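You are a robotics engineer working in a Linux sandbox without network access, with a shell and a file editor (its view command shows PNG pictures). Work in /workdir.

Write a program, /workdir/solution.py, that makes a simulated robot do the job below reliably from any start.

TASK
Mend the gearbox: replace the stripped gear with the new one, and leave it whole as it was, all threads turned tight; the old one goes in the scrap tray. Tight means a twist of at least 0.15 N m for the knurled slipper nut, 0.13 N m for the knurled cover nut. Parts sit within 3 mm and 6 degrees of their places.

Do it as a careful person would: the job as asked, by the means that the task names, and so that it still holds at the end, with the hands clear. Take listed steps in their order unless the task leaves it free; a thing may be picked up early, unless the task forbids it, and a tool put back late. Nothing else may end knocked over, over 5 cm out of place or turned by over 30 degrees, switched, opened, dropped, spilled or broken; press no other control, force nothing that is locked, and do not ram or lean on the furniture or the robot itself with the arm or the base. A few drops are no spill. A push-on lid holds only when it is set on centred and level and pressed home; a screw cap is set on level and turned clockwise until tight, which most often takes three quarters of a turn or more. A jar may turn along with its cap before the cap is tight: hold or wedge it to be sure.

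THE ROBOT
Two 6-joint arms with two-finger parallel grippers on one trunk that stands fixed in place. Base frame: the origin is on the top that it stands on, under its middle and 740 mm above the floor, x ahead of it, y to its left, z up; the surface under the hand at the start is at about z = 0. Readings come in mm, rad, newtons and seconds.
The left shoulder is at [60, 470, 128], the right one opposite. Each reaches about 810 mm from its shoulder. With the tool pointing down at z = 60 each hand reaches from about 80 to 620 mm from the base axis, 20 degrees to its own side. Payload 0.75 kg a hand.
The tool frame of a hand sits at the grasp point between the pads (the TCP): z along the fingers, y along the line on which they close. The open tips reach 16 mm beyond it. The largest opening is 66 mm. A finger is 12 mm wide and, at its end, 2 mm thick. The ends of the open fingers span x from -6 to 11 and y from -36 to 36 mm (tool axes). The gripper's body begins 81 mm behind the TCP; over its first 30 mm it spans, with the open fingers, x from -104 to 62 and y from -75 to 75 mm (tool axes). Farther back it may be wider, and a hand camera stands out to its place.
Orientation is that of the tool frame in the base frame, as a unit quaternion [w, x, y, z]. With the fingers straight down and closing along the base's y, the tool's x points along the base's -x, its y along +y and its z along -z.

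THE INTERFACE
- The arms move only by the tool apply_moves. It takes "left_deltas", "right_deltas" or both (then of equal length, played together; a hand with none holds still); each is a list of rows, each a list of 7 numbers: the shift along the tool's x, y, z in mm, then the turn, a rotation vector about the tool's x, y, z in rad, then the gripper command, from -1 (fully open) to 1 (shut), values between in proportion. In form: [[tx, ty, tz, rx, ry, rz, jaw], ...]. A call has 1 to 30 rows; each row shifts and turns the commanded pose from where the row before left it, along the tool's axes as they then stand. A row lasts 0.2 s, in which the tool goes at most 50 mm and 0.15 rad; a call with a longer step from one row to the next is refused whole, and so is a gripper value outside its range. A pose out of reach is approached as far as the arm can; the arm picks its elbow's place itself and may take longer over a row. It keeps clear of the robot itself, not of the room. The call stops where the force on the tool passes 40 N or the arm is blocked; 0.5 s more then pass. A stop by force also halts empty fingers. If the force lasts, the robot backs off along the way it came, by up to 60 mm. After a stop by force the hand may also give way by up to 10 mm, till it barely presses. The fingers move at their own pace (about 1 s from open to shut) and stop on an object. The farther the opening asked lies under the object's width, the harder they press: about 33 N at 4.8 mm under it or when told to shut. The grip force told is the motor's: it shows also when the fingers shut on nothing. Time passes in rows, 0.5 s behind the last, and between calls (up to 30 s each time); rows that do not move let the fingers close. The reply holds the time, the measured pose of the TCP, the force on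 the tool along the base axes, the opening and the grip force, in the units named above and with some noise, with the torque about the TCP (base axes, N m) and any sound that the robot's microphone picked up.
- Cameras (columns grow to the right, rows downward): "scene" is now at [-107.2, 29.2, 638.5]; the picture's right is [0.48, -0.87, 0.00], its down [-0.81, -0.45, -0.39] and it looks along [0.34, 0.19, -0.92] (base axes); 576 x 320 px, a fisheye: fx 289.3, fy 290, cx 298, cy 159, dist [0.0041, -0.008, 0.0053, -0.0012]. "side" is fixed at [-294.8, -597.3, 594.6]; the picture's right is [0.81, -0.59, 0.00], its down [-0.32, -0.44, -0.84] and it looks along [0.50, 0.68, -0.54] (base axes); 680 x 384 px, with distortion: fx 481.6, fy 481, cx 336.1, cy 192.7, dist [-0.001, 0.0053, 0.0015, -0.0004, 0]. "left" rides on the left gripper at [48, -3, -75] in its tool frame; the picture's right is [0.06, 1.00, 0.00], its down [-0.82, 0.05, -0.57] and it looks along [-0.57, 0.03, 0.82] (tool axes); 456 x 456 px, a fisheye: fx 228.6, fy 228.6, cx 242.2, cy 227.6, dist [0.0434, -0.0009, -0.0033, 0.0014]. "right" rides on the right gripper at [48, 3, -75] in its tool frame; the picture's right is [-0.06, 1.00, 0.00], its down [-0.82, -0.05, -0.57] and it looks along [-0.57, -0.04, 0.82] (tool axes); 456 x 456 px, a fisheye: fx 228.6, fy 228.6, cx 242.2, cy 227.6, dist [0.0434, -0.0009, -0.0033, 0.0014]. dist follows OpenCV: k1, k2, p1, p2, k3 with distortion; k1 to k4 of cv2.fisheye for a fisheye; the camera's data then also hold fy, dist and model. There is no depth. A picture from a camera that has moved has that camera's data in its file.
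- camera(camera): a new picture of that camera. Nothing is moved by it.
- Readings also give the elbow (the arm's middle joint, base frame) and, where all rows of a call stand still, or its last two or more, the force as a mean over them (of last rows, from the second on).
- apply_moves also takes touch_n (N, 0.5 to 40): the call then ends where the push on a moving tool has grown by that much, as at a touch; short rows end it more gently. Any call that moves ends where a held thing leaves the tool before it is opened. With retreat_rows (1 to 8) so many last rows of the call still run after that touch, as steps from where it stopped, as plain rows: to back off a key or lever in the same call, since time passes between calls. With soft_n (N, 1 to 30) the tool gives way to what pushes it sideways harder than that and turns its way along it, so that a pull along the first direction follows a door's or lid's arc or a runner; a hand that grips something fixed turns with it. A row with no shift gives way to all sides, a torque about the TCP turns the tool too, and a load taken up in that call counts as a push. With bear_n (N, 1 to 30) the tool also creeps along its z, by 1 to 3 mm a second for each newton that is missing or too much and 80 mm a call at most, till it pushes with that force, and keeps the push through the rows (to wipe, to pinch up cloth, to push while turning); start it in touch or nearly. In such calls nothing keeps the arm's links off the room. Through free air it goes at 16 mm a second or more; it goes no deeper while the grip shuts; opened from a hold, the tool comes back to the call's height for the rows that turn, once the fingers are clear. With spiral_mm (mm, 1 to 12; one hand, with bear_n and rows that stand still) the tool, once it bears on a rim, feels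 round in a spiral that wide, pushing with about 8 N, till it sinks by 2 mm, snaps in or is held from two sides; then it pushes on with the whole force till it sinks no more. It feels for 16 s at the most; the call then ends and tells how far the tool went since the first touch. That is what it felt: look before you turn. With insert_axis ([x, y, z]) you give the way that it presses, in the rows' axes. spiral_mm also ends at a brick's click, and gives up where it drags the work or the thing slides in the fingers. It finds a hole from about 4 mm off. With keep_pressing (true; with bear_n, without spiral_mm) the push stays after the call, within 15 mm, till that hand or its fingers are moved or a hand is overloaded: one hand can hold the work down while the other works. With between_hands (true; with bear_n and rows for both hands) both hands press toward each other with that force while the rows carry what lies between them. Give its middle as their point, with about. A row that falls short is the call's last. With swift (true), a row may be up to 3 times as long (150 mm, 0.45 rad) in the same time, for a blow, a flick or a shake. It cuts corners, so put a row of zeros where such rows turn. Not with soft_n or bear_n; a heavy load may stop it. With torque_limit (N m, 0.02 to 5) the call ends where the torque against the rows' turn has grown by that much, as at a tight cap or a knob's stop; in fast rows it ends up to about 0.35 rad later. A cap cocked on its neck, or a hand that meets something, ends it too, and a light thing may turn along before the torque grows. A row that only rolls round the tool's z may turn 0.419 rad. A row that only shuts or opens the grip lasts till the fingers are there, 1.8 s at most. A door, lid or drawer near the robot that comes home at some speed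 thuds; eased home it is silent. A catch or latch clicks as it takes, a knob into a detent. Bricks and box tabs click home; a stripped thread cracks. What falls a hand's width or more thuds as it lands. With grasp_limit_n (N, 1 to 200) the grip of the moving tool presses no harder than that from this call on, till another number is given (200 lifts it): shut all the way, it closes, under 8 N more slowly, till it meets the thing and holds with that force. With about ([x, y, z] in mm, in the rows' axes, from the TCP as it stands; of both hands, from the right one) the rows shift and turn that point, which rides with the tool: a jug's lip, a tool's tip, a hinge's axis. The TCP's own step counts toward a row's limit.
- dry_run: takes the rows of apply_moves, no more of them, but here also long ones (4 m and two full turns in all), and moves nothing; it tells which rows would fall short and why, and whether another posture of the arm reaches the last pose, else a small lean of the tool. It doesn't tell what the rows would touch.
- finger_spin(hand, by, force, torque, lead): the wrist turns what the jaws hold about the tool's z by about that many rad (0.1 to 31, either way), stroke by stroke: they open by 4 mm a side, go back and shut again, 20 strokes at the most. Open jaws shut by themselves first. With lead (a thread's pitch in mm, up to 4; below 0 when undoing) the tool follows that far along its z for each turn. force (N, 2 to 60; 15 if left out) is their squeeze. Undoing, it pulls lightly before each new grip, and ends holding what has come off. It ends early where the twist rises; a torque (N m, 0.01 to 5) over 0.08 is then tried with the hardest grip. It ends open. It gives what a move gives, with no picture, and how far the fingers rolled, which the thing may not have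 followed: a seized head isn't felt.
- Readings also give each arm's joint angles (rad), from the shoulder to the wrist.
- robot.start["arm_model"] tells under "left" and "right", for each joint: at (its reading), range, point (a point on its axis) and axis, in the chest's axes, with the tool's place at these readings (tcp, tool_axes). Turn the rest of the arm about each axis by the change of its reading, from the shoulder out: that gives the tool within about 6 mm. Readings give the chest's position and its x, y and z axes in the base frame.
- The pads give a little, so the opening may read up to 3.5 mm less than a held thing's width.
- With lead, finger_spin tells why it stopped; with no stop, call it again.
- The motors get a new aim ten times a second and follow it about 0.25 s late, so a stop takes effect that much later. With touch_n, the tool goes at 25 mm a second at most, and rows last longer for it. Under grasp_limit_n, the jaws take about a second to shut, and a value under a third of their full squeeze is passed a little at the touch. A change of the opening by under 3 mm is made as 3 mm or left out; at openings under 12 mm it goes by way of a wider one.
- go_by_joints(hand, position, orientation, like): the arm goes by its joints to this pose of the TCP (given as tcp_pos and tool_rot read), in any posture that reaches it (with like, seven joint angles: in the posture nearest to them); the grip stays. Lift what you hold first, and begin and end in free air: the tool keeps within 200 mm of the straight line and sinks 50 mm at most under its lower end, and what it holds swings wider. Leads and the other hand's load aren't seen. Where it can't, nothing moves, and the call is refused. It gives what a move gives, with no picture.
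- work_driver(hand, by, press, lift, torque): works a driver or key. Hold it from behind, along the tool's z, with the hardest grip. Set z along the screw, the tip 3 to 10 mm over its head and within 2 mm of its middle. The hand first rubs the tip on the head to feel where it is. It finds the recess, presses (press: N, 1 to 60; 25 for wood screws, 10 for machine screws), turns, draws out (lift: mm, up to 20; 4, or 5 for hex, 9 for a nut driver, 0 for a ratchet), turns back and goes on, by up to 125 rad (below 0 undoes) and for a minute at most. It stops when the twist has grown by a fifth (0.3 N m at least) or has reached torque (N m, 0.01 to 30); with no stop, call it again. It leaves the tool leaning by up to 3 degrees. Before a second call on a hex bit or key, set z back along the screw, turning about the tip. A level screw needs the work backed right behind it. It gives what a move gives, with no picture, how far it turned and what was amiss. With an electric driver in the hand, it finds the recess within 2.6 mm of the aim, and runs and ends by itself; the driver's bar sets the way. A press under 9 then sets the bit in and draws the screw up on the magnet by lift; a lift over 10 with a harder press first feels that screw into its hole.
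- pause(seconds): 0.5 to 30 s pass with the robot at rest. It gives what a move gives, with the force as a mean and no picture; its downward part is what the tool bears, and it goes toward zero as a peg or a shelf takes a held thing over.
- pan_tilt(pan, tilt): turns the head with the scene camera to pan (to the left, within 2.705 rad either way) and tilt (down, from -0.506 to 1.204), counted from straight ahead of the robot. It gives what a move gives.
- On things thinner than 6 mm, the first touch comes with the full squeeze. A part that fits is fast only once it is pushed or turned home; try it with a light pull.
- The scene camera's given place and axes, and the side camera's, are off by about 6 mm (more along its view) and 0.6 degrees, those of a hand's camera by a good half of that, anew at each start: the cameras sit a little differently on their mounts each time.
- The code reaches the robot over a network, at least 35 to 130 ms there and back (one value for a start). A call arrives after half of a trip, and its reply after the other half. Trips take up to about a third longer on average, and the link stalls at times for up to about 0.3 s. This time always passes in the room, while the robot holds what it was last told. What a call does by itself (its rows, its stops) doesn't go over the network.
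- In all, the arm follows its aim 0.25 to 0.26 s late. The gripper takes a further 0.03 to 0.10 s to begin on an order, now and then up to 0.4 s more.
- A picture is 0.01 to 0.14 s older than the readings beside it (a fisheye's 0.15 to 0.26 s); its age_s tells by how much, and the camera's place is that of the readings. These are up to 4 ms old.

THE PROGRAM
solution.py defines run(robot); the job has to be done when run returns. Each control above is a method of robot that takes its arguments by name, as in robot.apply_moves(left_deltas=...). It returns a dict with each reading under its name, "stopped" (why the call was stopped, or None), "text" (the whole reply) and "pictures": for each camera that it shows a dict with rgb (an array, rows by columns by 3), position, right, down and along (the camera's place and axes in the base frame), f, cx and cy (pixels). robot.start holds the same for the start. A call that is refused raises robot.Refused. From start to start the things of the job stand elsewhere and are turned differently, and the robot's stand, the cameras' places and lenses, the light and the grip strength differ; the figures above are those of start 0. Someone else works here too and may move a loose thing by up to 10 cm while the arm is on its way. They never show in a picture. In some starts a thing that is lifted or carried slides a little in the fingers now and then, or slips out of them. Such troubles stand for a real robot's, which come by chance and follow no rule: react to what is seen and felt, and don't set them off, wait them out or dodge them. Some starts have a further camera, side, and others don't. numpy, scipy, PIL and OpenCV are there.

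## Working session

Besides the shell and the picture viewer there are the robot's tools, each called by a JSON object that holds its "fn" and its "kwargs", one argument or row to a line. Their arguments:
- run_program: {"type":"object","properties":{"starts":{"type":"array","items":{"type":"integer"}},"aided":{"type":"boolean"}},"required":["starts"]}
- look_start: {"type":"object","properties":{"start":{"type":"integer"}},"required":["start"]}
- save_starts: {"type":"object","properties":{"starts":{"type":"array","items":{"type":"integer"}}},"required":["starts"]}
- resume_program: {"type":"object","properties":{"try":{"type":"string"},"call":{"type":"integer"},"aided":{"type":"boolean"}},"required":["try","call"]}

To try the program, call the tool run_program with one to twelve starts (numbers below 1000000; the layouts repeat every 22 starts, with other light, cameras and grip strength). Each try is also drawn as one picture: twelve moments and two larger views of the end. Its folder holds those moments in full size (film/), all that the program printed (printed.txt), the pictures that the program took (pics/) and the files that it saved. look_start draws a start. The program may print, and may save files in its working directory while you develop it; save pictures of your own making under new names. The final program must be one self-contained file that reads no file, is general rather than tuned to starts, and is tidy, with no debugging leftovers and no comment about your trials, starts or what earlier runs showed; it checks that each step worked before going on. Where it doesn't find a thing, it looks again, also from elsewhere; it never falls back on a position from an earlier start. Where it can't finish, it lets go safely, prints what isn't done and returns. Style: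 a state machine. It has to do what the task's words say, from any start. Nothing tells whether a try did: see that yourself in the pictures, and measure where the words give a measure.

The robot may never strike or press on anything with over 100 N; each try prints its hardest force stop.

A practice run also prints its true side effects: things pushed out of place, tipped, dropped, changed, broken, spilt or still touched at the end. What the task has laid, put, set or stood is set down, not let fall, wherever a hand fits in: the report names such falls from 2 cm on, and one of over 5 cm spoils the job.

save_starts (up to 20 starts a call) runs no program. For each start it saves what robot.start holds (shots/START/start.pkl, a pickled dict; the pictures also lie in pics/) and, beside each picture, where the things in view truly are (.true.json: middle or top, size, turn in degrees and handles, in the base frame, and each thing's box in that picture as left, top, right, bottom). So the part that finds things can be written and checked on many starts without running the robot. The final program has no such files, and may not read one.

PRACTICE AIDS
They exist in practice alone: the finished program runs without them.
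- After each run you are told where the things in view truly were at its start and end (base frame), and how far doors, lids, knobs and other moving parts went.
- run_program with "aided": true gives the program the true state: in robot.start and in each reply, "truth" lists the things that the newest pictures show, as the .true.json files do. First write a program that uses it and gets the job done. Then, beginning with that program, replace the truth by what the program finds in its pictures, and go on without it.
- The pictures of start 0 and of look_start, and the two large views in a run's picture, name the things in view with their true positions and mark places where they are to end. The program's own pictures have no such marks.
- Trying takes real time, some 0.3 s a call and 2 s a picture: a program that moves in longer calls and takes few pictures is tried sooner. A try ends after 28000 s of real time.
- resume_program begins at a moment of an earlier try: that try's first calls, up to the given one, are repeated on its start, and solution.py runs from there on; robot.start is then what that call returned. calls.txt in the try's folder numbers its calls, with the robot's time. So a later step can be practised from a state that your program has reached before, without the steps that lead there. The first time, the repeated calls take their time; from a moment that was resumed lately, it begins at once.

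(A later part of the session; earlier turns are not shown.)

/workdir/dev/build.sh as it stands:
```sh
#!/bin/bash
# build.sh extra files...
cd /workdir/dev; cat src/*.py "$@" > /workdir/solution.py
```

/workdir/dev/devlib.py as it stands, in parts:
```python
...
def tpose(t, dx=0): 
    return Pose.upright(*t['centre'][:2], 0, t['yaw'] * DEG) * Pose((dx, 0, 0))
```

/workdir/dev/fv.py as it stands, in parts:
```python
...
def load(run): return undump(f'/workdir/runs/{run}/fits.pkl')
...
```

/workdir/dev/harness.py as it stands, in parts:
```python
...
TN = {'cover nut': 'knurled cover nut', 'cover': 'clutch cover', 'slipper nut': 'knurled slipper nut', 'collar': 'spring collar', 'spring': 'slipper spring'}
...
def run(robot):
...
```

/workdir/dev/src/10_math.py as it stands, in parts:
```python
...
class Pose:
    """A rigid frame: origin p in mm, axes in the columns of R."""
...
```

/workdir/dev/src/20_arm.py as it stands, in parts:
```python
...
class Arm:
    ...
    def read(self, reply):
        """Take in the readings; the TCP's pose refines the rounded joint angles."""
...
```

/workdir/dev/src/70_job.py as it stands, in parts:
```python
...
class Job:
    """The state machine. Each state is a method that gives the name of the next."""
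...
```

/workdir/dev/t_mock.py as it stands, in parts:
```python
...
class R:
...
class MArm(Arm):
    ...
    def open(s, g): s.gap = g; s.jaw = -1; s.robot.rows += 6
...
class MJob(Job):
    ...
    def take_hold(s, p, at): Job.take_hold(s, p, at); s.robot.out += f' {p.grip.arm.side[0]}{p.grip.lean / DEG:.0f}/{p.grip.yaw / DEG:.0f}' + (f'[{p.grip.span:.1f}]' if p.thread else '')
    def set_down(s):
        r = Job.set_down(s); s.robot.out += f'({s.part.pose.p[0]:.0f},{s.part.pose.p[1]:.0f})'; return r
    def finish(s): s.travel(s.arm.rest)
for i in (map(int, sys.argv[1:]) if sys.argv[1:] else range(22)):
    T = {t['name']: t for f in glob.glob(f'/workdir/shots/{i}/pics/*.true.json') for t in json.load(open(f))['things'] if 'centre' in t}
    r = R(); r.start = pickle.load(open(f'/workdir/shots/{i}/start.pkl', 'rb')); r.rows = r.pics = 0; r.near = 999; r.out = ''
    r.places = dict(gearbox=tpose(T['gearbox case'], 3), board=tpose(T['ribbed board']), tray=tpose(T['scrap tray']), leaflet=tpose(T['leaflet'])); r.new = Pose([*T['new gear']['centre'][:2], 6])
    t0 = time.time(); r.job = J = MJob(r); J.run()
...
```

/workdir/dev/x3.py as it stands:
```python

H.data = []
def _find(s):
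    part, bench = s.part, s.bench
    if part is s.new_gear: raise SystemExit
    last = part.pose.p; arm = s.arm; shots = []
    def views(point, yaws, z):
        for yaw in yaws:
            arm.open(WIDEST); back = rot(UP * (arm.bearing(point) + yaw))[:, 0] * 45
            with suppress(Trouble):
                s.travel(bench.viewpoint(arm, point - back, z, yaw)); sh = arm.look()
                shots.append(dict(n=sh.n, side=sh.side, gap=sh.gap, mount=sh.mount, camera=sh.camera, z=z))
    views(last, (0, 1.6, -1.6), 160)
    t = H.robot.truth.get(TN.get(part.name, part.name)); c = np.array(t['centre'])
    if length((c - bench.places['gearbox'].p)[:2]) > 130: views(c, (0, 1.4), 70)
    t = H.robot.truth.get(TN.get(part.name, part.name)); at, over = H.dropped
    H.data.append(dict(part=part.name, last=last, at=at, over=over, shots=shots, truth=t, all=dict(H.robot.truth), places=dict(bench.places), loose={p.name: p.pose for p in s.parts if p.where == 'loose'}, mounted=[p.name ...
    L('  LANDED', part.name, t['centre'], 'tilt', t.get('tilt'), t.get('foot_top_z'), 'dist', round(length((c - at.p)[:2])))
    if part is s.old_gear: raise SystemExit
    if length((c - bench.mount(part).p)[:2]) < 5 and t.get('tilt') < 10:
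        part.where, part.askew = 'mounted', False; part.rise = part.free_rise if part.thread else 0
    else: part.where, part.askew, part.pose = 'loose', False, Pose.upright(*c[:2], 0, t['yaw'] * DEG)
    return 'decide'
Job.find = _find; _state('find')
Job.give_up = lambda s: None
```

```bash
cd /workdir/dev; python - <<'EOF'
s=open('x3.py').read()
s=s.replace("    if part is s.new_gear: raise SystemExit\n","    if not hasattr(H, 'dropped'): return _find0(s)\n").replace("H.data = []\n","H.data = []; _find0 = Job.find\n")
s=s.replace("    if part is s.old_gear: raise SystemExit\n","    del H.dropped\n    if part is s.old_gear: raise SystemExit\n")
s+='''
def _pu(s): raise SystemExit
Job.pick_up = _pu
'''
open('x3.py','w').write(s)
EOF
cat > t_x3.py <<'EOF'
src = open('t_mock.py').read().split("for i in (map")[0]
exec(src)
H = type('H', (), dict(slip=None)); L = lambda *a: print(*a); r1 = lambda v: np.round(v); tru = lambda n: ''; TN = {}; _state = lambda n: None
exec(open('inject.py').read()); exec(open('x3.py').read().replace('Job.find', 'MJob.find'))
class S: n = side = gap = mount = camera = 0
MArm.look = lambda s: S
dump = lambda *a: None
i = 1
T = {t['name']: t for f in glob.glob(f'/workdir/shots/{i}/pics/*.true.json') for t in json.load(open(f))['things'] if 'centre' in t}
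r = R(); r.start = pickle.load(open(f'/workdir/shots/{i}/start.pkl', 'rb')); r.rows = r.pics = 0; r.near = 999; r.out = ''
r.places = dict(gearbox=tpose(T['gearbox case'], 3), board=tpose(T['ribbed board']), tray=tpose(T['scrap tray']), leaflet=tpose(T['leaflet'])); r.new = Pose([*T['new gear']['centre'][:2], 6])
class Tr(dict):
    def get(s, k): return dict(centre=list(H.dropped[0].p[:2] + 30) + [5], tilt=0, yaw=0)
r.truth = Tr(); H.robot = r; MJob.ck = ('set_down',)
sh = MArm.shut
def shut(s, f=0):
    sh(s)
    if hasattr(H, 'dropped'): s.gap = 0
MArm.shut = shut
r.job = J = MJob(r); J.run()
EOF
python t_x3.py 2>&1 | cut -c1-130 | tail -12; ./build.sh devlib.py harness.py inject.py x3.py
```

```text
  DROP spring row 10/19 at [228. 177. 151.] ['board'] 
set down (spring): the held thing left the tool
  LANDED spring [np.float64(257.5809941020816), np.float64(206.55044318090782), 5] tilt 0 None dist 42
  DROP pressure plate row 4/15 at [210. 179. 149.] ['gearbox', 'board'] 
set down (pressure plate): the held thing left the tool
  LANDED pressure plate [np.float64(239.95897584877076), np.float64(208.87838368670404), 5] tilt 0 None dist 42
  DROP friction disc row 9/15 at [236. 322. 155.] [] 
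set down (friction disc): the held thing left the tool
  LANDED friction disc [np.float64(265.9990330359814), np.float64(352.00053359220857), 5] tilt 0 None dist 42
  DROP stripped gear row 14/21 at [ 179. -125.  152.] ['tray'] 
set down (stripped gear): the held thing left the tool
  LANDED stripped gear [np.float64(209.2352197991372), np.float64(-94.88276792319964), 5] tilt 0 None dist 42
```

{"fn": "run_program", "kwargs": {
  "starts": [67,54,56,65,89,76,78,87,49,48,69,58],
  "aided": true
}}

```text
start 67: the program ran to its end; ended at 791 s after 399 calls; force stops 0; side effects: stripped spur was dropped, not set down; picture: runs/038_start67/film.png
truly, at the start (base frame, mm): gearbox case middle [201.0, 67.0, 65.0], turned -101.0 degrees; new gear middle [121.0, 309.0, 12.0], turned -76.0 degrees; clutch cover middle [197.0, 45.0, 102.0], turned -101.0 degrees; knurled cover nut middle [190.0, 9.0, 105.0], turned -101.0 degrees; scrap tray top [180.0, -191.0, 4.0], turned -65.0 degrees; leaflet middle [396.0, 21.0, 133.0], turned -95.0 degrees; ribbed board middle [133.0, 262.0, 7.0], turned -76.0 degrees; scrap tray middle [180.0, -191.0, 14.0], turned -65.0 degrees; sensor plug middle [285.0, 535.0, 6.0], turned 90.0 degrees
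truly, at the end (base frame, mm): gearbox case middle [201.0, 67.0, 65.0], turned -101.0 degrees; new gear middle [121.0, 309.0, 12.0], turned -76.0 degrees; friction disc middle [233.0, 337.0, 2.0], turned -22.0 degrees; pressure plate middle [277.0, 284.0, 6.0], turned -86.0 degrees; slipper spring middle [229.0, 262.0, 7.0], turned -52.0 degrees; spring collar middle [223.0, 176.0, 4.0], turned -7.0 degrees; clutch cover middle [259.0, 205.0, 36.0], turned 157.0 degrees; knurled slipper nut middle [221.0, 221.0, 39.0], turned 90.0 degrees; knurled cover nut middle [775.0, 450.0, 10.0], turned 89.0 degrees; stripped gear middle [177.0, -63.0, 6.0], turned 45.0 degrees; scrap tray top [180.0, -191.0, 4.0], turned -65.0 degrees; leaflet middle [396.0, 21.0, 133.0], turned -95.0 degrees; scrap tray middle [180.0, -191.0, 14.0], turned -65.0 degrees; sensor plug middle [285.0, 535.0, 6.0], turned 90.0 degrees; sensor plug middle [285.0, 577.0, 6.0], turned 90.0 degrees; ribbed board middle [133.0, 262.0, 7.0], turned -76.0 degrees
set down (cover nut): the held thing left the tool
set down (cover): the held thing left the tool
set down (slipper nut): the held thing left the tool
set down (collar): the held thing left the tool
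set down (spring): the held thing left the tool
set down (pressure plate): the held thing left the tool
set down (friction disc): the held thing left the tool
set down (stripped gear): the held thing left the tool
END 399 calls 791 s, cpu 18 []

start 54: the program ran to its end; ended at 830 s after 400 calls; force stops 0; side effects: stripped spur was dropped, not set down; picture: runs/038_start54/film.png
truly, at the start (base frame, mm): gearbox case middle [192.0, -12.0, 65.0], turned -61.0 degrees; new gear middle [171.0, 240.0, 12.0], turned -85.0 degrees; clutch cover middle [203.0, -31.0, 102.0], turned -61.0 degrees; knurled cover nut middle [221.0, -64.0, 105.0], turned -61.0 degrees; scrap tray top [216.0, -298.0, 4.0], turned -111.0 degrees; leaflet middle [431.0, -66.0, 133.0], turned -94.0 degrees; scrap tray middle [216.0, -298.0, 14.0], turned -111.0 degrees; ribbed board middle [175.0, 192.0, 7.0], turned -85.0 degrees
truly, at the end (base frame, mm): gearbox case middle [192.0, -12.0, 65.0], turned -61.0 degrees; new gear middle [171.0, 240.0, 12.0], turned -85.0 degrees; friction disc middle [57.0, -68.0, 2.0], turned 155.0 degrees; pressure plate middle [284.0, -188.0, 6.0], turned 50.0 degrees; slipper spring middle [219.0, -95.0, 19.0], turned -11.0 degrees; spring collar middle [151.0, -227.0, 4.0], turned 91.0 degrees; clutch cover middle [182.0, -150.0, 25.0], turned 12.0 degrees; knurled slipper nut middle [269.0, -146.0, 6.0], turned -92.0 degrees; knurled cover nut middle [276.0, -121.0, 7.0], turned 24.0 degrees; stripped gear middle [244.0, -164.0, 9.0], turned -4.0 degrees; scrap tray top [215.0, -305.0, 4.0], turned -110.0 degrees; scrap tray middle [215.0, -305.0, 14.0], turned -110.0 degrees; leaflet middle [431.0, -66.0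, 133.0], turned -94.0 degrees; sensor plug middle [284.0, 435.0, 6.0], turned 90.0 degrees; sensor plug middle [284.0, 477.0, 6.0], turned 90.0 degrees; sensor lead middle [388.0, 456.0, 3.0]
set down (cover nut): the held thing left the tool
set down (cover): the held thing left the tool
set down (slipper nut): the held thing left the tool
set down (collar): the held thing left the tool
set down (spring): the held thing left the tool
set down (pressure plate): the held thing left the tool
set down (friction disc): the held thing left the tool
set down (stripped gear): the held thing left the tool
END 400 calls 830 s, cpu 21 []

start 56: the program ran to its end; ended at 775 s after 383 calls; force stops 0; side effects: stripped spur was dropped, not set down; picture: runs/038_start56/film.png
truly, at the start (base frame, mm): gearbox case middle [194.0, -41.0, 65.0], turned -98.0 degrees; new gear middle [122.0, 297.0, 12.0], turned -90.0 degrees; clutch cover middle [190.0, -63.0, 102.0], turned -98.0 degrees; knurled cover nut middle [185.0, -100.0, 105.0], turned -98.0 degrees; scrap tray top [157.0, -236.0, 4.0], turned -83.0 degrees; sensor lead middle [338.0, 506.0, 3.0]; blue phase lead middle [338.0, 592.0, 3.0]; sensor plug middle [235.0, 485.0, 6.0], turned 90.0 degrees; sensor plug middle [235.0, 527.0, 6.0], turned 90.0 degrees; blue phase plug middle [232.0, 571.0, 6.0], turned 90.0 degrees; blue phase plug middle [232.0, 613.0, 6.0], turned 90.0 degrees; leaflet middle [380.0, -19.0, 133.0], turned -91.0 degrees; scrap tray middle [157.0, -236.0, 14.0], turned -83.0 degrees; motor test rig middle [320.0, 820.0, 27.0], turned -90.0 degrees; wiring chart middle [549.0, 820.0, 133.0], turned -90.0 degrees; ribbed board middle [122.0, 249.0, 7.0],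 turned -90.0 degrees
truly, at the end (base frame, mm): gearbox case middle [194.0, -41.0, 65.0], turned -98.0 degrees; new gear middle [122.0, 297.0, 12.0], turned -90.0 degrees; friction disc middle [242.0, -98.0, 11.0], turned -1.0 degrees; pressure plate middle [548.0, -321.0, 6.0], turned 152.0 degrees; slipper spring middle [220.0, -118.0, 26.0], turned 11.0 degrees; spring collar middle [218.0, -123.0, 16.0], turned 32.0 degrees; clutch cover middle [311.0, -321.0, 36.0], turned -145.0 degrees; knurled slipper nut middle [267.0, -116.0, 6.0], turned -178.0 degrees; knurled cover nut middle [254.0, -268.0, 7.0], turned 171.0 degrees; stripped gear middle [162.0, -133.0, 15.0], turned 30.0 degrees; scrap tray top [157.0, -237.0, 4.0], turned -83.0 degrees; scrap tray middle [157.0, -237.0, 14.0], turned -83.0 degrees; leaflet middle [380.0, -19.0, 133.0], turned -91.0 degrees; sensor plug middle [235.0, 485.0, 6.0], turned 90.0 degrees; sensor lead middle [338.0, 506.0, 3.0]; sensor plug middle [235.0, 527.0, 6.0], turned 90.0 degrees
set down (cover nut): the held thing left the tool
set down (cover): the held thing left the tool
set down (slipper nut): the held thing left the tool
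set down (collar): the held thing left the tool
set down (spring): the held thing left the tool
set down (pressure plate): the held thing left the tool
set down (friction disc): the held thing left the tool
set down (stripped gear): the held thing left the tool
END 383 calls 775 s, cpu 22 []

start 65: the program ran to its end; ended at 427 s after 223 calls; force stops 1, the hardest at 40 N; side effects: slipper cover is still touched; picture: runs/038_start65/film.png
truly, at the start (base frame, mm): gearbox case middle [206.0, 8.0, 65.0], turned -52.0 degrees; new gear middle [174.0, 315.0, 12.0], turned -87.0 degrees; clutch cover middle [219.0, -9.0, 102.0], turned -52.0 degrees; knurled cover nut middle [242.0, -38.0, 105.0], turned -52.0 degrees; scrap tray top [156.0, -211.0, 4.0], turned -112.0 degrees; leaflet middle [431.0, 18.0, 133.0], turned -88.0 degrees; scrap tray middle [156.0, -211.0, 14.0], turned -112.0 degrees; ribbed board middle [177.0, 267.0, 7.0], turned -87.0 degrees
truly, at the end (base frame, mm): gearbox case middle [205.0, 5.0, 65.0], turned -53.0 degrees; new gear middle [174.0, 315.0, 12.0], turned -87.0 degrees; clutch cover middle [219.0, -11.0, 103.0], turned -54.0 degrees; knurled cover nut middle [251.0, -90.0, 7.0], turned 134.0 degrees; scrap tray top [156.0, -211.0, 4.0], turned -112.0 degrees; leaflet middle [431.0, 18.0, 133.0], turned -88.0 degrees; scrap tray middle [156.0, -211.0, 14.0], turned -112.0 degrees; sensor plug middle [285.0, 535.0, 6.0], turned 90.0 degrees; ribbed board middle [177.0, 267.0, 7.0], turned -87.0 degrees; sensor plug middle [285.0, 577.0, 6.0], turned 90.0 degrees; sensor lead middle [388.0, 556.0, 3.0]; blue phase plug middle [282.0, 621.0, 6.0], turned 90.0 degrees; blue phase lead middle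 [388.0, 642.0, 3.0]; blue phase plug middle [282.0, 663.0, 6.0], turned 90.0 degrees
unscrew (cover nut): stopped in row 7 (left hand): the held thing left the tool; the commanded pose is now the measured one
set down (cover nut): the held thing left the tool
set down (cover): the held thing left the tool
unscrew (slipper nut): stopped in row 6 (right hand): the force on the tool passed its limit at 40 N (the readings are from after the stop); the commanded pose is now the measured one
unscrew (slipper nut): the gearbox is not where it was
unscrew (slipper nut): the fingers are 32 mm apart on it
unscrew (slipper nut): the fingers are 32 mm apart on it
recover (slipper nut): stopped in row 7 (right hand): the held thing left the tool; the commanded pose is now the measured one
unscrew (slipper nut): something is in the way of the right hand
END 223 calls 427 s, cpu 20 []

start 89: the program ran to its end; ended at 799 s after 392 calls; force stops 0; side effects: stripped spur was dropped, not set down; picture: runs/038_start89/film.png
truly, at the start (base frame, mm): gearbox case middle [201.0, 67.0, 65.0], turned -101.0 degrees; new gear middle [121.0, 309.0, 12.0], turned -76.0 degrees; clutch cover middle [197.0, 45.0, 102.0], turned -101.0 degrees; knurled cover nut middle [190.0, 9.0, 105.0], turned -101.0 degrees; scrap tray top [180.0, -191.0, 4.0], turned -65.0 degrees; leaflet middle [396.0, 21.0, 133.0], turned -95.0 degrees; ribbed board middle [133.0, 262.0, 7.0], turned -76.0 degrees; scrap tray middle [180.0, -191.0, 14.0], turned -65.0 degrees; sensor plug middle [284.0, 535.0, 6.0], turned 90.0 degrees
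truly, at the end (base frame, mm): gearbox case middle [200.0, 67.0, 65.0], turned -101.0 degrees; new gear middle [121.0, 309.0, 12.0], turned -76.0 degrees; friction disc middle [276.0, 320.0, 2.0], turned 13.0 degrees; pressure plate middle [136.0, 54.0, 10.0], turned -131.0 degrees; slipper spring middle [279.0, 263.0, 7.0], turned -112.0 degrees; spring collar middle [308.0, 214.0, 10.0], turned -96.0 degrees; clutch cover middle [239.0, 239.0, 36.0], turned 103.0 degrees; knurled slipper nut middle [232.0, 166.0, 6.0], turned 123.0 degrees; knurled cover nut middle [183.0, 170.0, 10.0], turned -79.0 degrees; stripped gear middle [180.0, -122.0, 34.0], turned -6.0 degrees; scrap tray top [180.0, -191.0, 4.0], turned -65.0 degrees; scrap tray middle [180.0, -191.0, 14.0], turned -65.0 degrees; leaflet middle [396.0, 21.0, 133.0], turned -95.0 degrees; sensor plug middle [284.0, 535.0, 6.0], turned 90.0 degrees; sensor plug middle [284.0, 577.0, 6.0], turned 90.0 degrees; sensor lead middle [388.0, 556.0, 3.0]
set down (cover nut): the held thing left the tool
set down (cover): the held thing left the tool
set down (slipper nut): the held thing left the tool
set down (collar): the held thing left the tool
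set down (spring): the held thing left the tool
set down (pressure plate): the held thing left the tool
set down (friction disc): the held thing left the tool
set down (stripped gear): the held thing left the tool
END 392 calls 799 s, cpu 20 []

start 76: the program ran to its end; ended at 773 s after 380 calls; force stops 0; side effects: slipper plate on the floor; stripped spur was dropped, not set down; picture: runs/038_start76/film.png
truly, at the start (base frame, mm): gearbox case middle [192.0, -12.0, 65.0], turned -61.0 degrees; new gear middle [171.0, 240.0, 12.0], turned -85.0 degrees; clutch cover middle [203.0, -31.0, 102.0], turned -61.0 degrees; knurled cover nut middle [221.0, -64.0, 105.0], turned -61.0 degrees; scrap tray top [216.0, -298.0, 4.0], turned -111.0 degrees; leaflet middle [431.0, -66.0, 133.0], turned -94.0 degrees; ribbed board middle [175.0, 192.0, 7.0], turned -85.0 degrees; scrap tray middle [216.0, -298.0, 14.0], turned -111.0 degrees; sensor plug middle [285.0, 435.0, 6.0], turned 90.0 degrees
truly, at the end (base frame, mm): gearbox case middle [192.0, -12.0, 65.0], turned -61.0 degrees; new gear middle [171.0, 240.0, 12.0], turned -85.0 degrees; friction disc middle [303.0, -349.0, 2.0], turned -46.0 degrees; pressure plate middle [-304.0, -253.0, -734.0], turned -21.0 degrees; slipper spring middle [150.0, -38.0, 19.0], turned 99.0 degrees; spring collar middle [231.0, -175.0, 4.0], turned -6.0 degrees; clutch cover middle [264.0, -150.0, 36.0], turned -62.0 degrees; knurled slipper nut middle [147.0, -114.0, 6.0], turned 83.0 degrees; knurled cover nut middle [174.0, -151.0, 7.0], turned 152.0 degrees; stripped gear middle [209.0, -219.0, 34.0], turned -8.0 degrees; scrap tray top [216.0, -298.0, 4.0], turned -111.0 degrees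; scrap tray middle [216.0, -298.0, 14.0], turned -111.0 degrees; leaflet middle [431.0, -66.0, 133.0], turned -94.0 degrees; sensor plug middle [285.0, 435.0, 6.0], turned 90.0 degrees; sensor plug middle [285.0, 477.0, 6.0], turned 90.0 degrees; sensor lead middle [388.0, 456.0, 3.0]
set down (cover nut): the held thing left the tool
set down (cover): the held thing left the tool
set down (slipper nut): the held thing left the tool
set down (collar): the held thing left the tool
set down (spring): the held thing left the tool
set down (pressure plate): the held thing left the tool
set down (friction disc): the held thing left the tool
set down (stripped gear): the held thing left the tool
END 380 calls 773 s, cpu 21 []

start 78: the program ran to its end; ended at 790 s after 389 calls; force stops 0; side effects: stripped spur was dropped, not set down; picture: runs/038_start78/film.png
truly, at the start (base frame, mm): gearbox case middle [194.0, -41.0, 65.0], turned -98.0 degrees; new gear middle [122.0, 297.0, 12.0], turned -90.0 degrees; clutch cover middle [191.0, -63.0, 102.0], turned -98.0 degrees; knurled cover nut middle [185.0, -100.0, 105.0], turned -98.0 degrees; scrap tray top [158.0, -236.0, 4.0], turned -83.0 degrees; sensor lead middle [338.0, 506.0, 3.0]; blue phase lead middle [338.0, 593.0, 3.0]; sensor plug middle [234.0, 485.0, 6.0], turned 90.0 degrees; scrap tray middle [158.0, -236.0, 14.0], turned -83.0 degrees; sensor plug middle [234.0, 527.0, 6.0], turned 90.0 degrees; blue phase plug middle [232.0, 571.0, 6.0], turned 90.0 degrees; leaflet middle [380.0, -19.0, 133.0], turned -91.0 degrees; blue phase plug middle [232.0, 613.0, 6.0], turned 90.0 degrees; wiring chart middle [548.0, 820.0, 133.0], turned -90.0 degrees; motor test rig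 middle [320.0, 820.0, 27.0], turned -90.0 degrees
truly, at the end (base frame, mm): gearbox case middle [194.0, -41.0, 65.0], turned -98.0 degrees; new gear middle [122.0, 297.0, 12.0], turned -90.0 degrees; friction disc middle [259.0, -316.0, 9.0], turned -55.0 degrees; pressure plate middle [188.0, -128.0, 18.0], turned 159.0 degrees; slipper spring middle [220.0, -176.0, 7.0], turned 145.0 degrees; clutch cover middle [258.0, -221.0, 24.0], turned -63.0 degrees; knurled slipper nut middle [235.0, -318.0, 6.0], turned 43.0 degrees; knurled cover nut middle [251.0, -287.0, 7.0], turned 173.0 degrees; stripped gear middle [98.0, -119.0, 6.0], turned 140.0 degrees; scrap tray top [151.0, -237.0, 4.0], turned -80.0 degrees; scrap tray middle [151.0, -237.0, 14.0], turned -80.0 degrees; leaflet middle [380.0, -18.0, 133.0], turned -91.0 degrees; sensor plug middle [234.0, 485.0, 6.0], turned 90.0 degrees; sensor lead middle [338.0, 506.0, 3.0]; sensor plug middle [234.0, 527.0, 6.0], turned 90.0 degrees; blue phase plug middle [232.0, 571.0, 6.0], turned 90.0 degrees
set down (cover nut): the held thing left the tool
set down (cover): the held thing left the tool
set down (slipper nut): the held thing left the tool
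set down (collar): the held thing left the tool
set down (spring): the held thing left the tool
set down (pressure plate): the held thing left the tool
set down (friction disc): the held thing left the tool
set down (stripped gear): the held thing left the tool
END 389 calls 790 s, cpu 19 []

start 87: the program ran to its end; ended at 793 s after 386 calls; force stops 0; side effects: stripped spur was dropped, not set down; picture: runs/038_start87/film.png
truly, at the start (base frame, mm): gearbox case middle [206.0, 8.0, 65.0], turned -52.0 degrees; new gear middle [174.0, 315.0, 12.0], turned -87.0 degrees; clutch cover middle [219.0, -9.0, 102.0], turned -52.0 degrees; knurled cover nut middle [242.0, -38.0, 105.0], turned -52.0 degrees; scrap tray top [156.0, -211.0, 4.0], turned -112.0 degrees; leaflet middle [431.0, 18.0, 133.0], turned -88.0 degrees; scrap tray middle [156.0, -211.0, 14.0], turned -112.0 degrees; ribbed board middle [177.0, 267.0, 7.0], turned -87.0 degrees
truly, at the end (base frame, mm): gearbox case middle [206.0, 8.0, 65.0], turned -52.0 degrees; new gear middle [173.0, 315.0, 12.0], turned -88.0 degrees; friction disc middle [245.0, 149.0, 2.0], turned -71.0 degrees; pressure plate middle [222.0, 108.0, 12.0], turned -144.0 degrees; slipper spring middle [181.0, 140.0, 7.0], turned -72.0 degrees; spring collar middle [281.0, 82.0, 4.0], turned 148.0 degrees; clutch cover middle [280.0, 200.0, 39.0], turned -24.0 degrees; knurled slipper nut middle [226.0, 86.0, 6.0], turned 142.0 degrees; knurled cover nut middle [282.0, 145.0, 7.0], turned -130.0 degrees; stripped gear middle [173.0, -93.0, 6.0], turned -80.0 degrees; scrap tray top [153.0, -218.0, 4.0], turned -109.0 degrees; scrap tray middle [153.0, -218.0, 14.0], turned -109.0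 degrees; leaflet middle [431.0, 18.0, 133.0], turned -88.0 degrees; sensor plug middle [284.0, 535.0, 6.0], turned 90.0 degrees; ribbed board middle [174.0, 268.0, 7.0], turned -88.0 degrees; sensor plug middle [284.0, 577.0, 6.0], turned 90.0 degrees
set down (cover nut): the held thing left the tool
set down (cover): the held thing left the tool
set down (slipper nut): the held thing left the tool
set down (collar): the held thing left the tool
set down (spring): the held thing left the tool
set down (pressure plate): the held thing left the tool
set down (friction disc): the held thing left the tool
set down (stripped gear): the held thing left the tool
END 386 calls 793 s, cpu 19 []

start 49: the program ran to its end; ended at 827 s after 451 calls; force stops 0; side effects: slipper cover on the floor; cover nut on the floor; stripped spur was dropped, not set down; picture: runs/038_start49/film.png
truly, at the start (base frame, mm): gearbox case middle [390.0, -72.0, 65.0], turned 114.0 degrees; new gear middle [403.0, -373.0, 12.0], turned 94.0 degrees; clutch cover middle [381.0, -52.0, 102.0], turned 114.0 degrees; knurled cover nut middle [366.0, -18.0, 105.0], turned 114.0 degrees; scrap tray top [362.0, 215.0, 4.0], turned 77.0 degrees; scrap tray middle [362.0, 215.0, 14.0], turned 77.0 degrees; leaflet middle [173.0, -110.0, 133.0], turned 88.0 degrees; ribbed board middle [400.0, -325.0, 7.0], turned 94.0 degrees
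truly, at the end (base frame, mm): gearbox case middle [387.0, -72.0, 65.0], turned 117.0 degrees; new gear middle [403.0, -373.0, 12.0], turned 94.0 degrees; friction disc middle [477.0, -197.0, 13.0], turned -27.0 degrees; pressure plate middle [466.0, -185.0, 6.0], turned 55.0 degrees; slipper spring middle [315.0, -276.0, 7.0], turned -5.0 degrees; spring collar middle [368.0, -120.0, 16.0], turned 90.0 degrees; clutch cover middle [1015.0, 635.0, -704.0], turned 159.0 degrees; knurled slipper nut middle [341.0, -151.0, 6.0], turned -161.0 degrees; knurled cover nut middle [2586.0, -15.0, -733.0], turned 148.0 degrees; stripped gear middle [269.0, -31.0, 24.0], turned 106.0 degrees; scrap tray top [362.0, 215.0, 4.0], turned 77.0 degrees; leaflet middle [173.0, -110.0, 133.0], turned 88.0 degrees; scrap tray middle [362.0, 215.0, 14.0], turned 77.0 degrees; ribbed board middle [400.0, -325.0, 7.0], turned 94.0 degrees; sensor plug middle [265.0, -585.0, 6.0], turned -90.0 degrees; sensor plug middle [265.0, -627.0, 6.0], turned -90.0 degrees
set down (cover nut): the held thing left the tool
set down (cover): the held thing left the tool
set down (slipper nut): the held thing left the tool
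set down (collar): the held thing left the tool
set down (spring): the held thing left the tool
set down (pressure plate): the held thing left the tool
set down (friction disc): the held thing left the tool
set down (stripped gear): the held thing left the tool
END 451 calls 826 s, cpu 22 []

start 48: the program ran to its end; ended at 867 s after 465 calls; force stops 0; side effects: stripped spur was dropped, not set down; picture: runs/038_start48/film.png
truly, at the start (base frame, mm): gearbox case middle [183.0, -38.0, 65.0], turned -114.0 degrees; new gear middle [176.0, 324.0, 12.0], turned -95.0 degrees; clutch cover middle [174.0, -58.0, 102.0], turned -114.0 degrees; knurled cover nut middle [159.0, -92.0, 105.0], turned -114.0 degrees; scrap tray top [193.0, -251.0, 4.0], turned -79.0 degrees; leaflet middle [422.0, 79.0, 133.0], turned -87.0 degrees; scrap tray middle [193.0, -251.0, 14.0], turned -79.0 degrees; ribbed board middle [172.0, 276.0, 7.0], turned -95.0 degrees
truly, at the end (base frame, mm): gearbox case middle [183.0, -38.0, 65.0], turned -114.0 degrees; new gear middle [176.0, 324.0, 12.0], turned -95.0 degrees; friction disc middle [347.0, -267.0, 2.0], turned 125.0 degrees; pressure plate middle [299.0, -349.0, 6.0], turned -38.0 degrees; spring collar middle [278.0, -44.0, 4.0], turned -103.0 degrees; clutch cover middle [284.0, -166.0, 24.0], turned -49.0 degrees; knurled slipper nut middle [278.0, -68.0, 6.0], turned 52.0 degrees; knurled cover nut middle [276.0, -182.0, 10.0], turned 39.0 degrees; stripped gear middle [172.0, -156.0, 20.0], turned 165.0 degrees; scrap tray top [193.0, -251.0, 4.0], turned -79.0 degrees; scrap tray middle [193.0, -251.0, 14.0], turned -79.0 degrees; sensor plug middle [284.0, 535.0, 6.0], turned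 90.0 degrees; ribbed board middle [172.0, 276.0, 7.0], turned -95.0 degrees; sensor plug middle [284.0, 577.0, 6.0], turned 90.0 degrees; sensor lead middle [388.0, 556.0, 3.0]; blue phase plug middle [282.0, 621.0, 6.0], turned 90.0 degrees
set down (cover nut): the held thing left the tool
set down (cover): the held thing left the tool
set down (slipper nut): the held thing left the tool
set down (collar): the held thing left the tool
set down (spring): the held thing left the tool
set down (pressure plate): the held thing left the tool
set down (friction disc): the held thing left the tool
set down (stripped gear): the held thing left the tool
END 465 calls 867 s, cpu 22 []

start 69: the program ran to its end; ended at 862 s after 433 calls; force stops 0; side effects: stripped spur was dropped, not set down; picture: runs/038_start69/film.png
truly, at the start (base frame, mm): gearbox case middle [182.0, 32.0, 65.0], turned -101.0 degrees; new gear middle [115.0, 300.0, 12.0], turned -89.0 degrees; clutch cover middle [178.0, 10.0, 102.0], turned -101.0 degrees; knurled cover nut middle [171.0, -26.0, 105.0], turned -101.0 degrees; scrap tray top [135.0, -229.0, 4.0], turned -112.0 degrees; leaflet middle [361.0, -29.0, 133.0], turned -89.0 degrees; scrap tray middle [135.0, -229.0, 14.0], turned -112.0 degrees; ribbed board middle [116.0, 252.0, 7.0], turned -89.0 degrees
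truly, at the end (base frame, mm): gearbox case middle [182.0, 32.0, 65.0], turned -101.0 degrees; new gear middle [115.0, 300.0, 12.0], turned -89.0 degrees; friction disc middle [239.0, -183.0, 2.0], turned -120.0 degrees; pressure plate middle [169.0, -75.0, 6.0], turned 7.0 degrees; spring collar middle [242.0, 17.0, 10.0], turned -12.0 degrees; clutch cover middle [252.0, -301.0, 36.0], turned -59.0 degrees; knurled slipper nut middle [197.0, -28.0, 18.0], turned -51.0 degrees; knurled cover nut middle [221.0, -109.0, 7.0], turned 75.0 degrees; stripped gear middle [131.0, -113.0, 6.0], turned -56.0 degrees; scrap tray top [135.0, -229.0, 4.0], turned -112.0 degrees; scrap tray middle [135.0, -229.0, 14.0], turned -112.0 degrees; leaflet middle [361.0, -29.0, 133.0], turned -89.0 degrees; sensor plug middle [234.0, 485.0, 6.0], turned 90.0 degrees; sensor lead middle [338.0, 506.0, 3.0]; sensor plug middle [234.0, 527.0, 6.0], turned 90.0 degrees; blue phase plug middle [232.0, 571.0, 6.0], turned 90.0 degrees
set down (cover nut): the held thing left the tool
set down (cover): the held thing left the tool
set down (slipper nut): the held thing left the tool
set down (collar): the held thing left the tool
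set down (spring): the held thing left the tool
set down (pressure plate): the held thing left the tool
take off (friction disc): the fingers are 8 mm apart on it
set down (friction disc): the held thing left the tool
set down (stripped gear): the held thing left the tool
END 433 calls 861 s, cpu 21 []

start 58: the program ran to its end; ended at 452 s after 205 calls; force stops 0; side effects: slipper cover is still touched; picture: runs/038_start58/film.png
truly, at the start (base frame, mm): gearbox case middle [183.0, 59.0, 65.0], turned -56.0 degrees; new gear middle [144.0, 320.0, 12.0], turned -82.0 degrees; clutch cover middle [195.0, 40.0, 102.0], turned -56.0 degrees; knurled cover nut middle [216.0, 10.0, 105.0], turned -56.0 degrees; scrap tray top [201.0, -241.0, 4.0], turned -85.0 degrees; leaflet middle [418.0, 80.0, 133.0], turned -83.0 degrees; scrap tray middle [201.0, -241.0, 14.0], turned -85.0 degrees; ribbed board middle [151.0, 273.0, 7.0], turned -82.0 degrees
truly, at the end (base frame, mm): gearbox case middle [183.0, 59.0, 65.0], turned -55.0 degrees; new gear middle [144.0, 320.0, 12.0], turned -82.0 degrees; friction disc middle [184.0, 56.0, 88.0], turned -55.0 degrees; pressure plate middle [184.0, 56.0, 95.0], turned -55.0 degrees; clutch cover middle [217.0, 78.0, 111.0], turned 36.0 degrees; knurled cover nut middle [277.0, 188.0, 7.0], turned 62.0 degrees; stripped gear middle [184.0, 56.0, 80.0], turned -55.0 degrees; scrap tray top [201.0, -241.0, 4.0], turned -85.0 degrees; leaflet middle [418.0, 80.0, 133.0], turned -83.0 degrees; ribbed board middle [151.0, 273.0, 7.0], turned -82.0 degrees; scrap tray middle [201.0, -241.0, 14.0], turned -85.0 degrees
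set down (cover nut): the held thing left the tool
set down (cover): the held thing left the tool
unscrew (slipper nut): the gearbox is not where it was
unscrew (slipper nut): the gearbox is not where it was
unscrew (slipper nut): the gearbox is not where it was
unscrew (slipper nut): the gearbox is not where it was
unscrew (slipper nut): the gearbox is not where it was
END 205 calls 452 s, cpu 29 []
```

```bash
cd /workdir; ls; ls dev dev/src; wc -l dev/src/*; ls runs | tail -30
```

```text
dev
pics
runs
shots
solution.py
start0
dev:
ba0.py
build.sh
cal.py
cam.py
devlib.py
em0.py
fg0.py
fg1.py
fit0.py
fr1.py
fr2.py
fr3.py
fr4.py
fr5.py
fr6.py
fr7.py
fr8.py
fv.py
harness.py
inject.py
kf0.py
kin.py
lay.py
lg.sh
lib.py
m.py
ov1.py
pm0.py
pm1.py
pv.py
rep.py
rep2.py
rep3.py
rep4.py
sheet.py
src
src_old
st0.py
t_leaf.py
t_mock.py
t_plan.py
t_scene.py
t_scene2.py
t_x3.py
x1.py
x2.py
x3.py

dev/src:
10_math.py
20_arm.py
30_vision.py
40_models.py
50_survey.py
60_plan.py
70_job.py
   99 dev/src/10_math.py
  265 dev/src/20_arm.py
  372 dev/src/30_vision.py
  131 dev/src/40_models.py
   85 dev/src/50_survey.py
  226 dev/src/60_plan.py
  567 dev/src/70_job.py
 1745 total
036_start40
036_start41
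036_start43
036_start45
036_start47
036_start59
037_start48
037_start49
037_start54
037_start56
037_start58
037_start65
037_start67
037_start69
037_start76
037_start78
037_start87
037_start89
038_start48
038_start49
038_start54
038_start56
038_start58
038_start65
038_start67
038_start69
038_start76
038_start78
038_start87
038_start89
```

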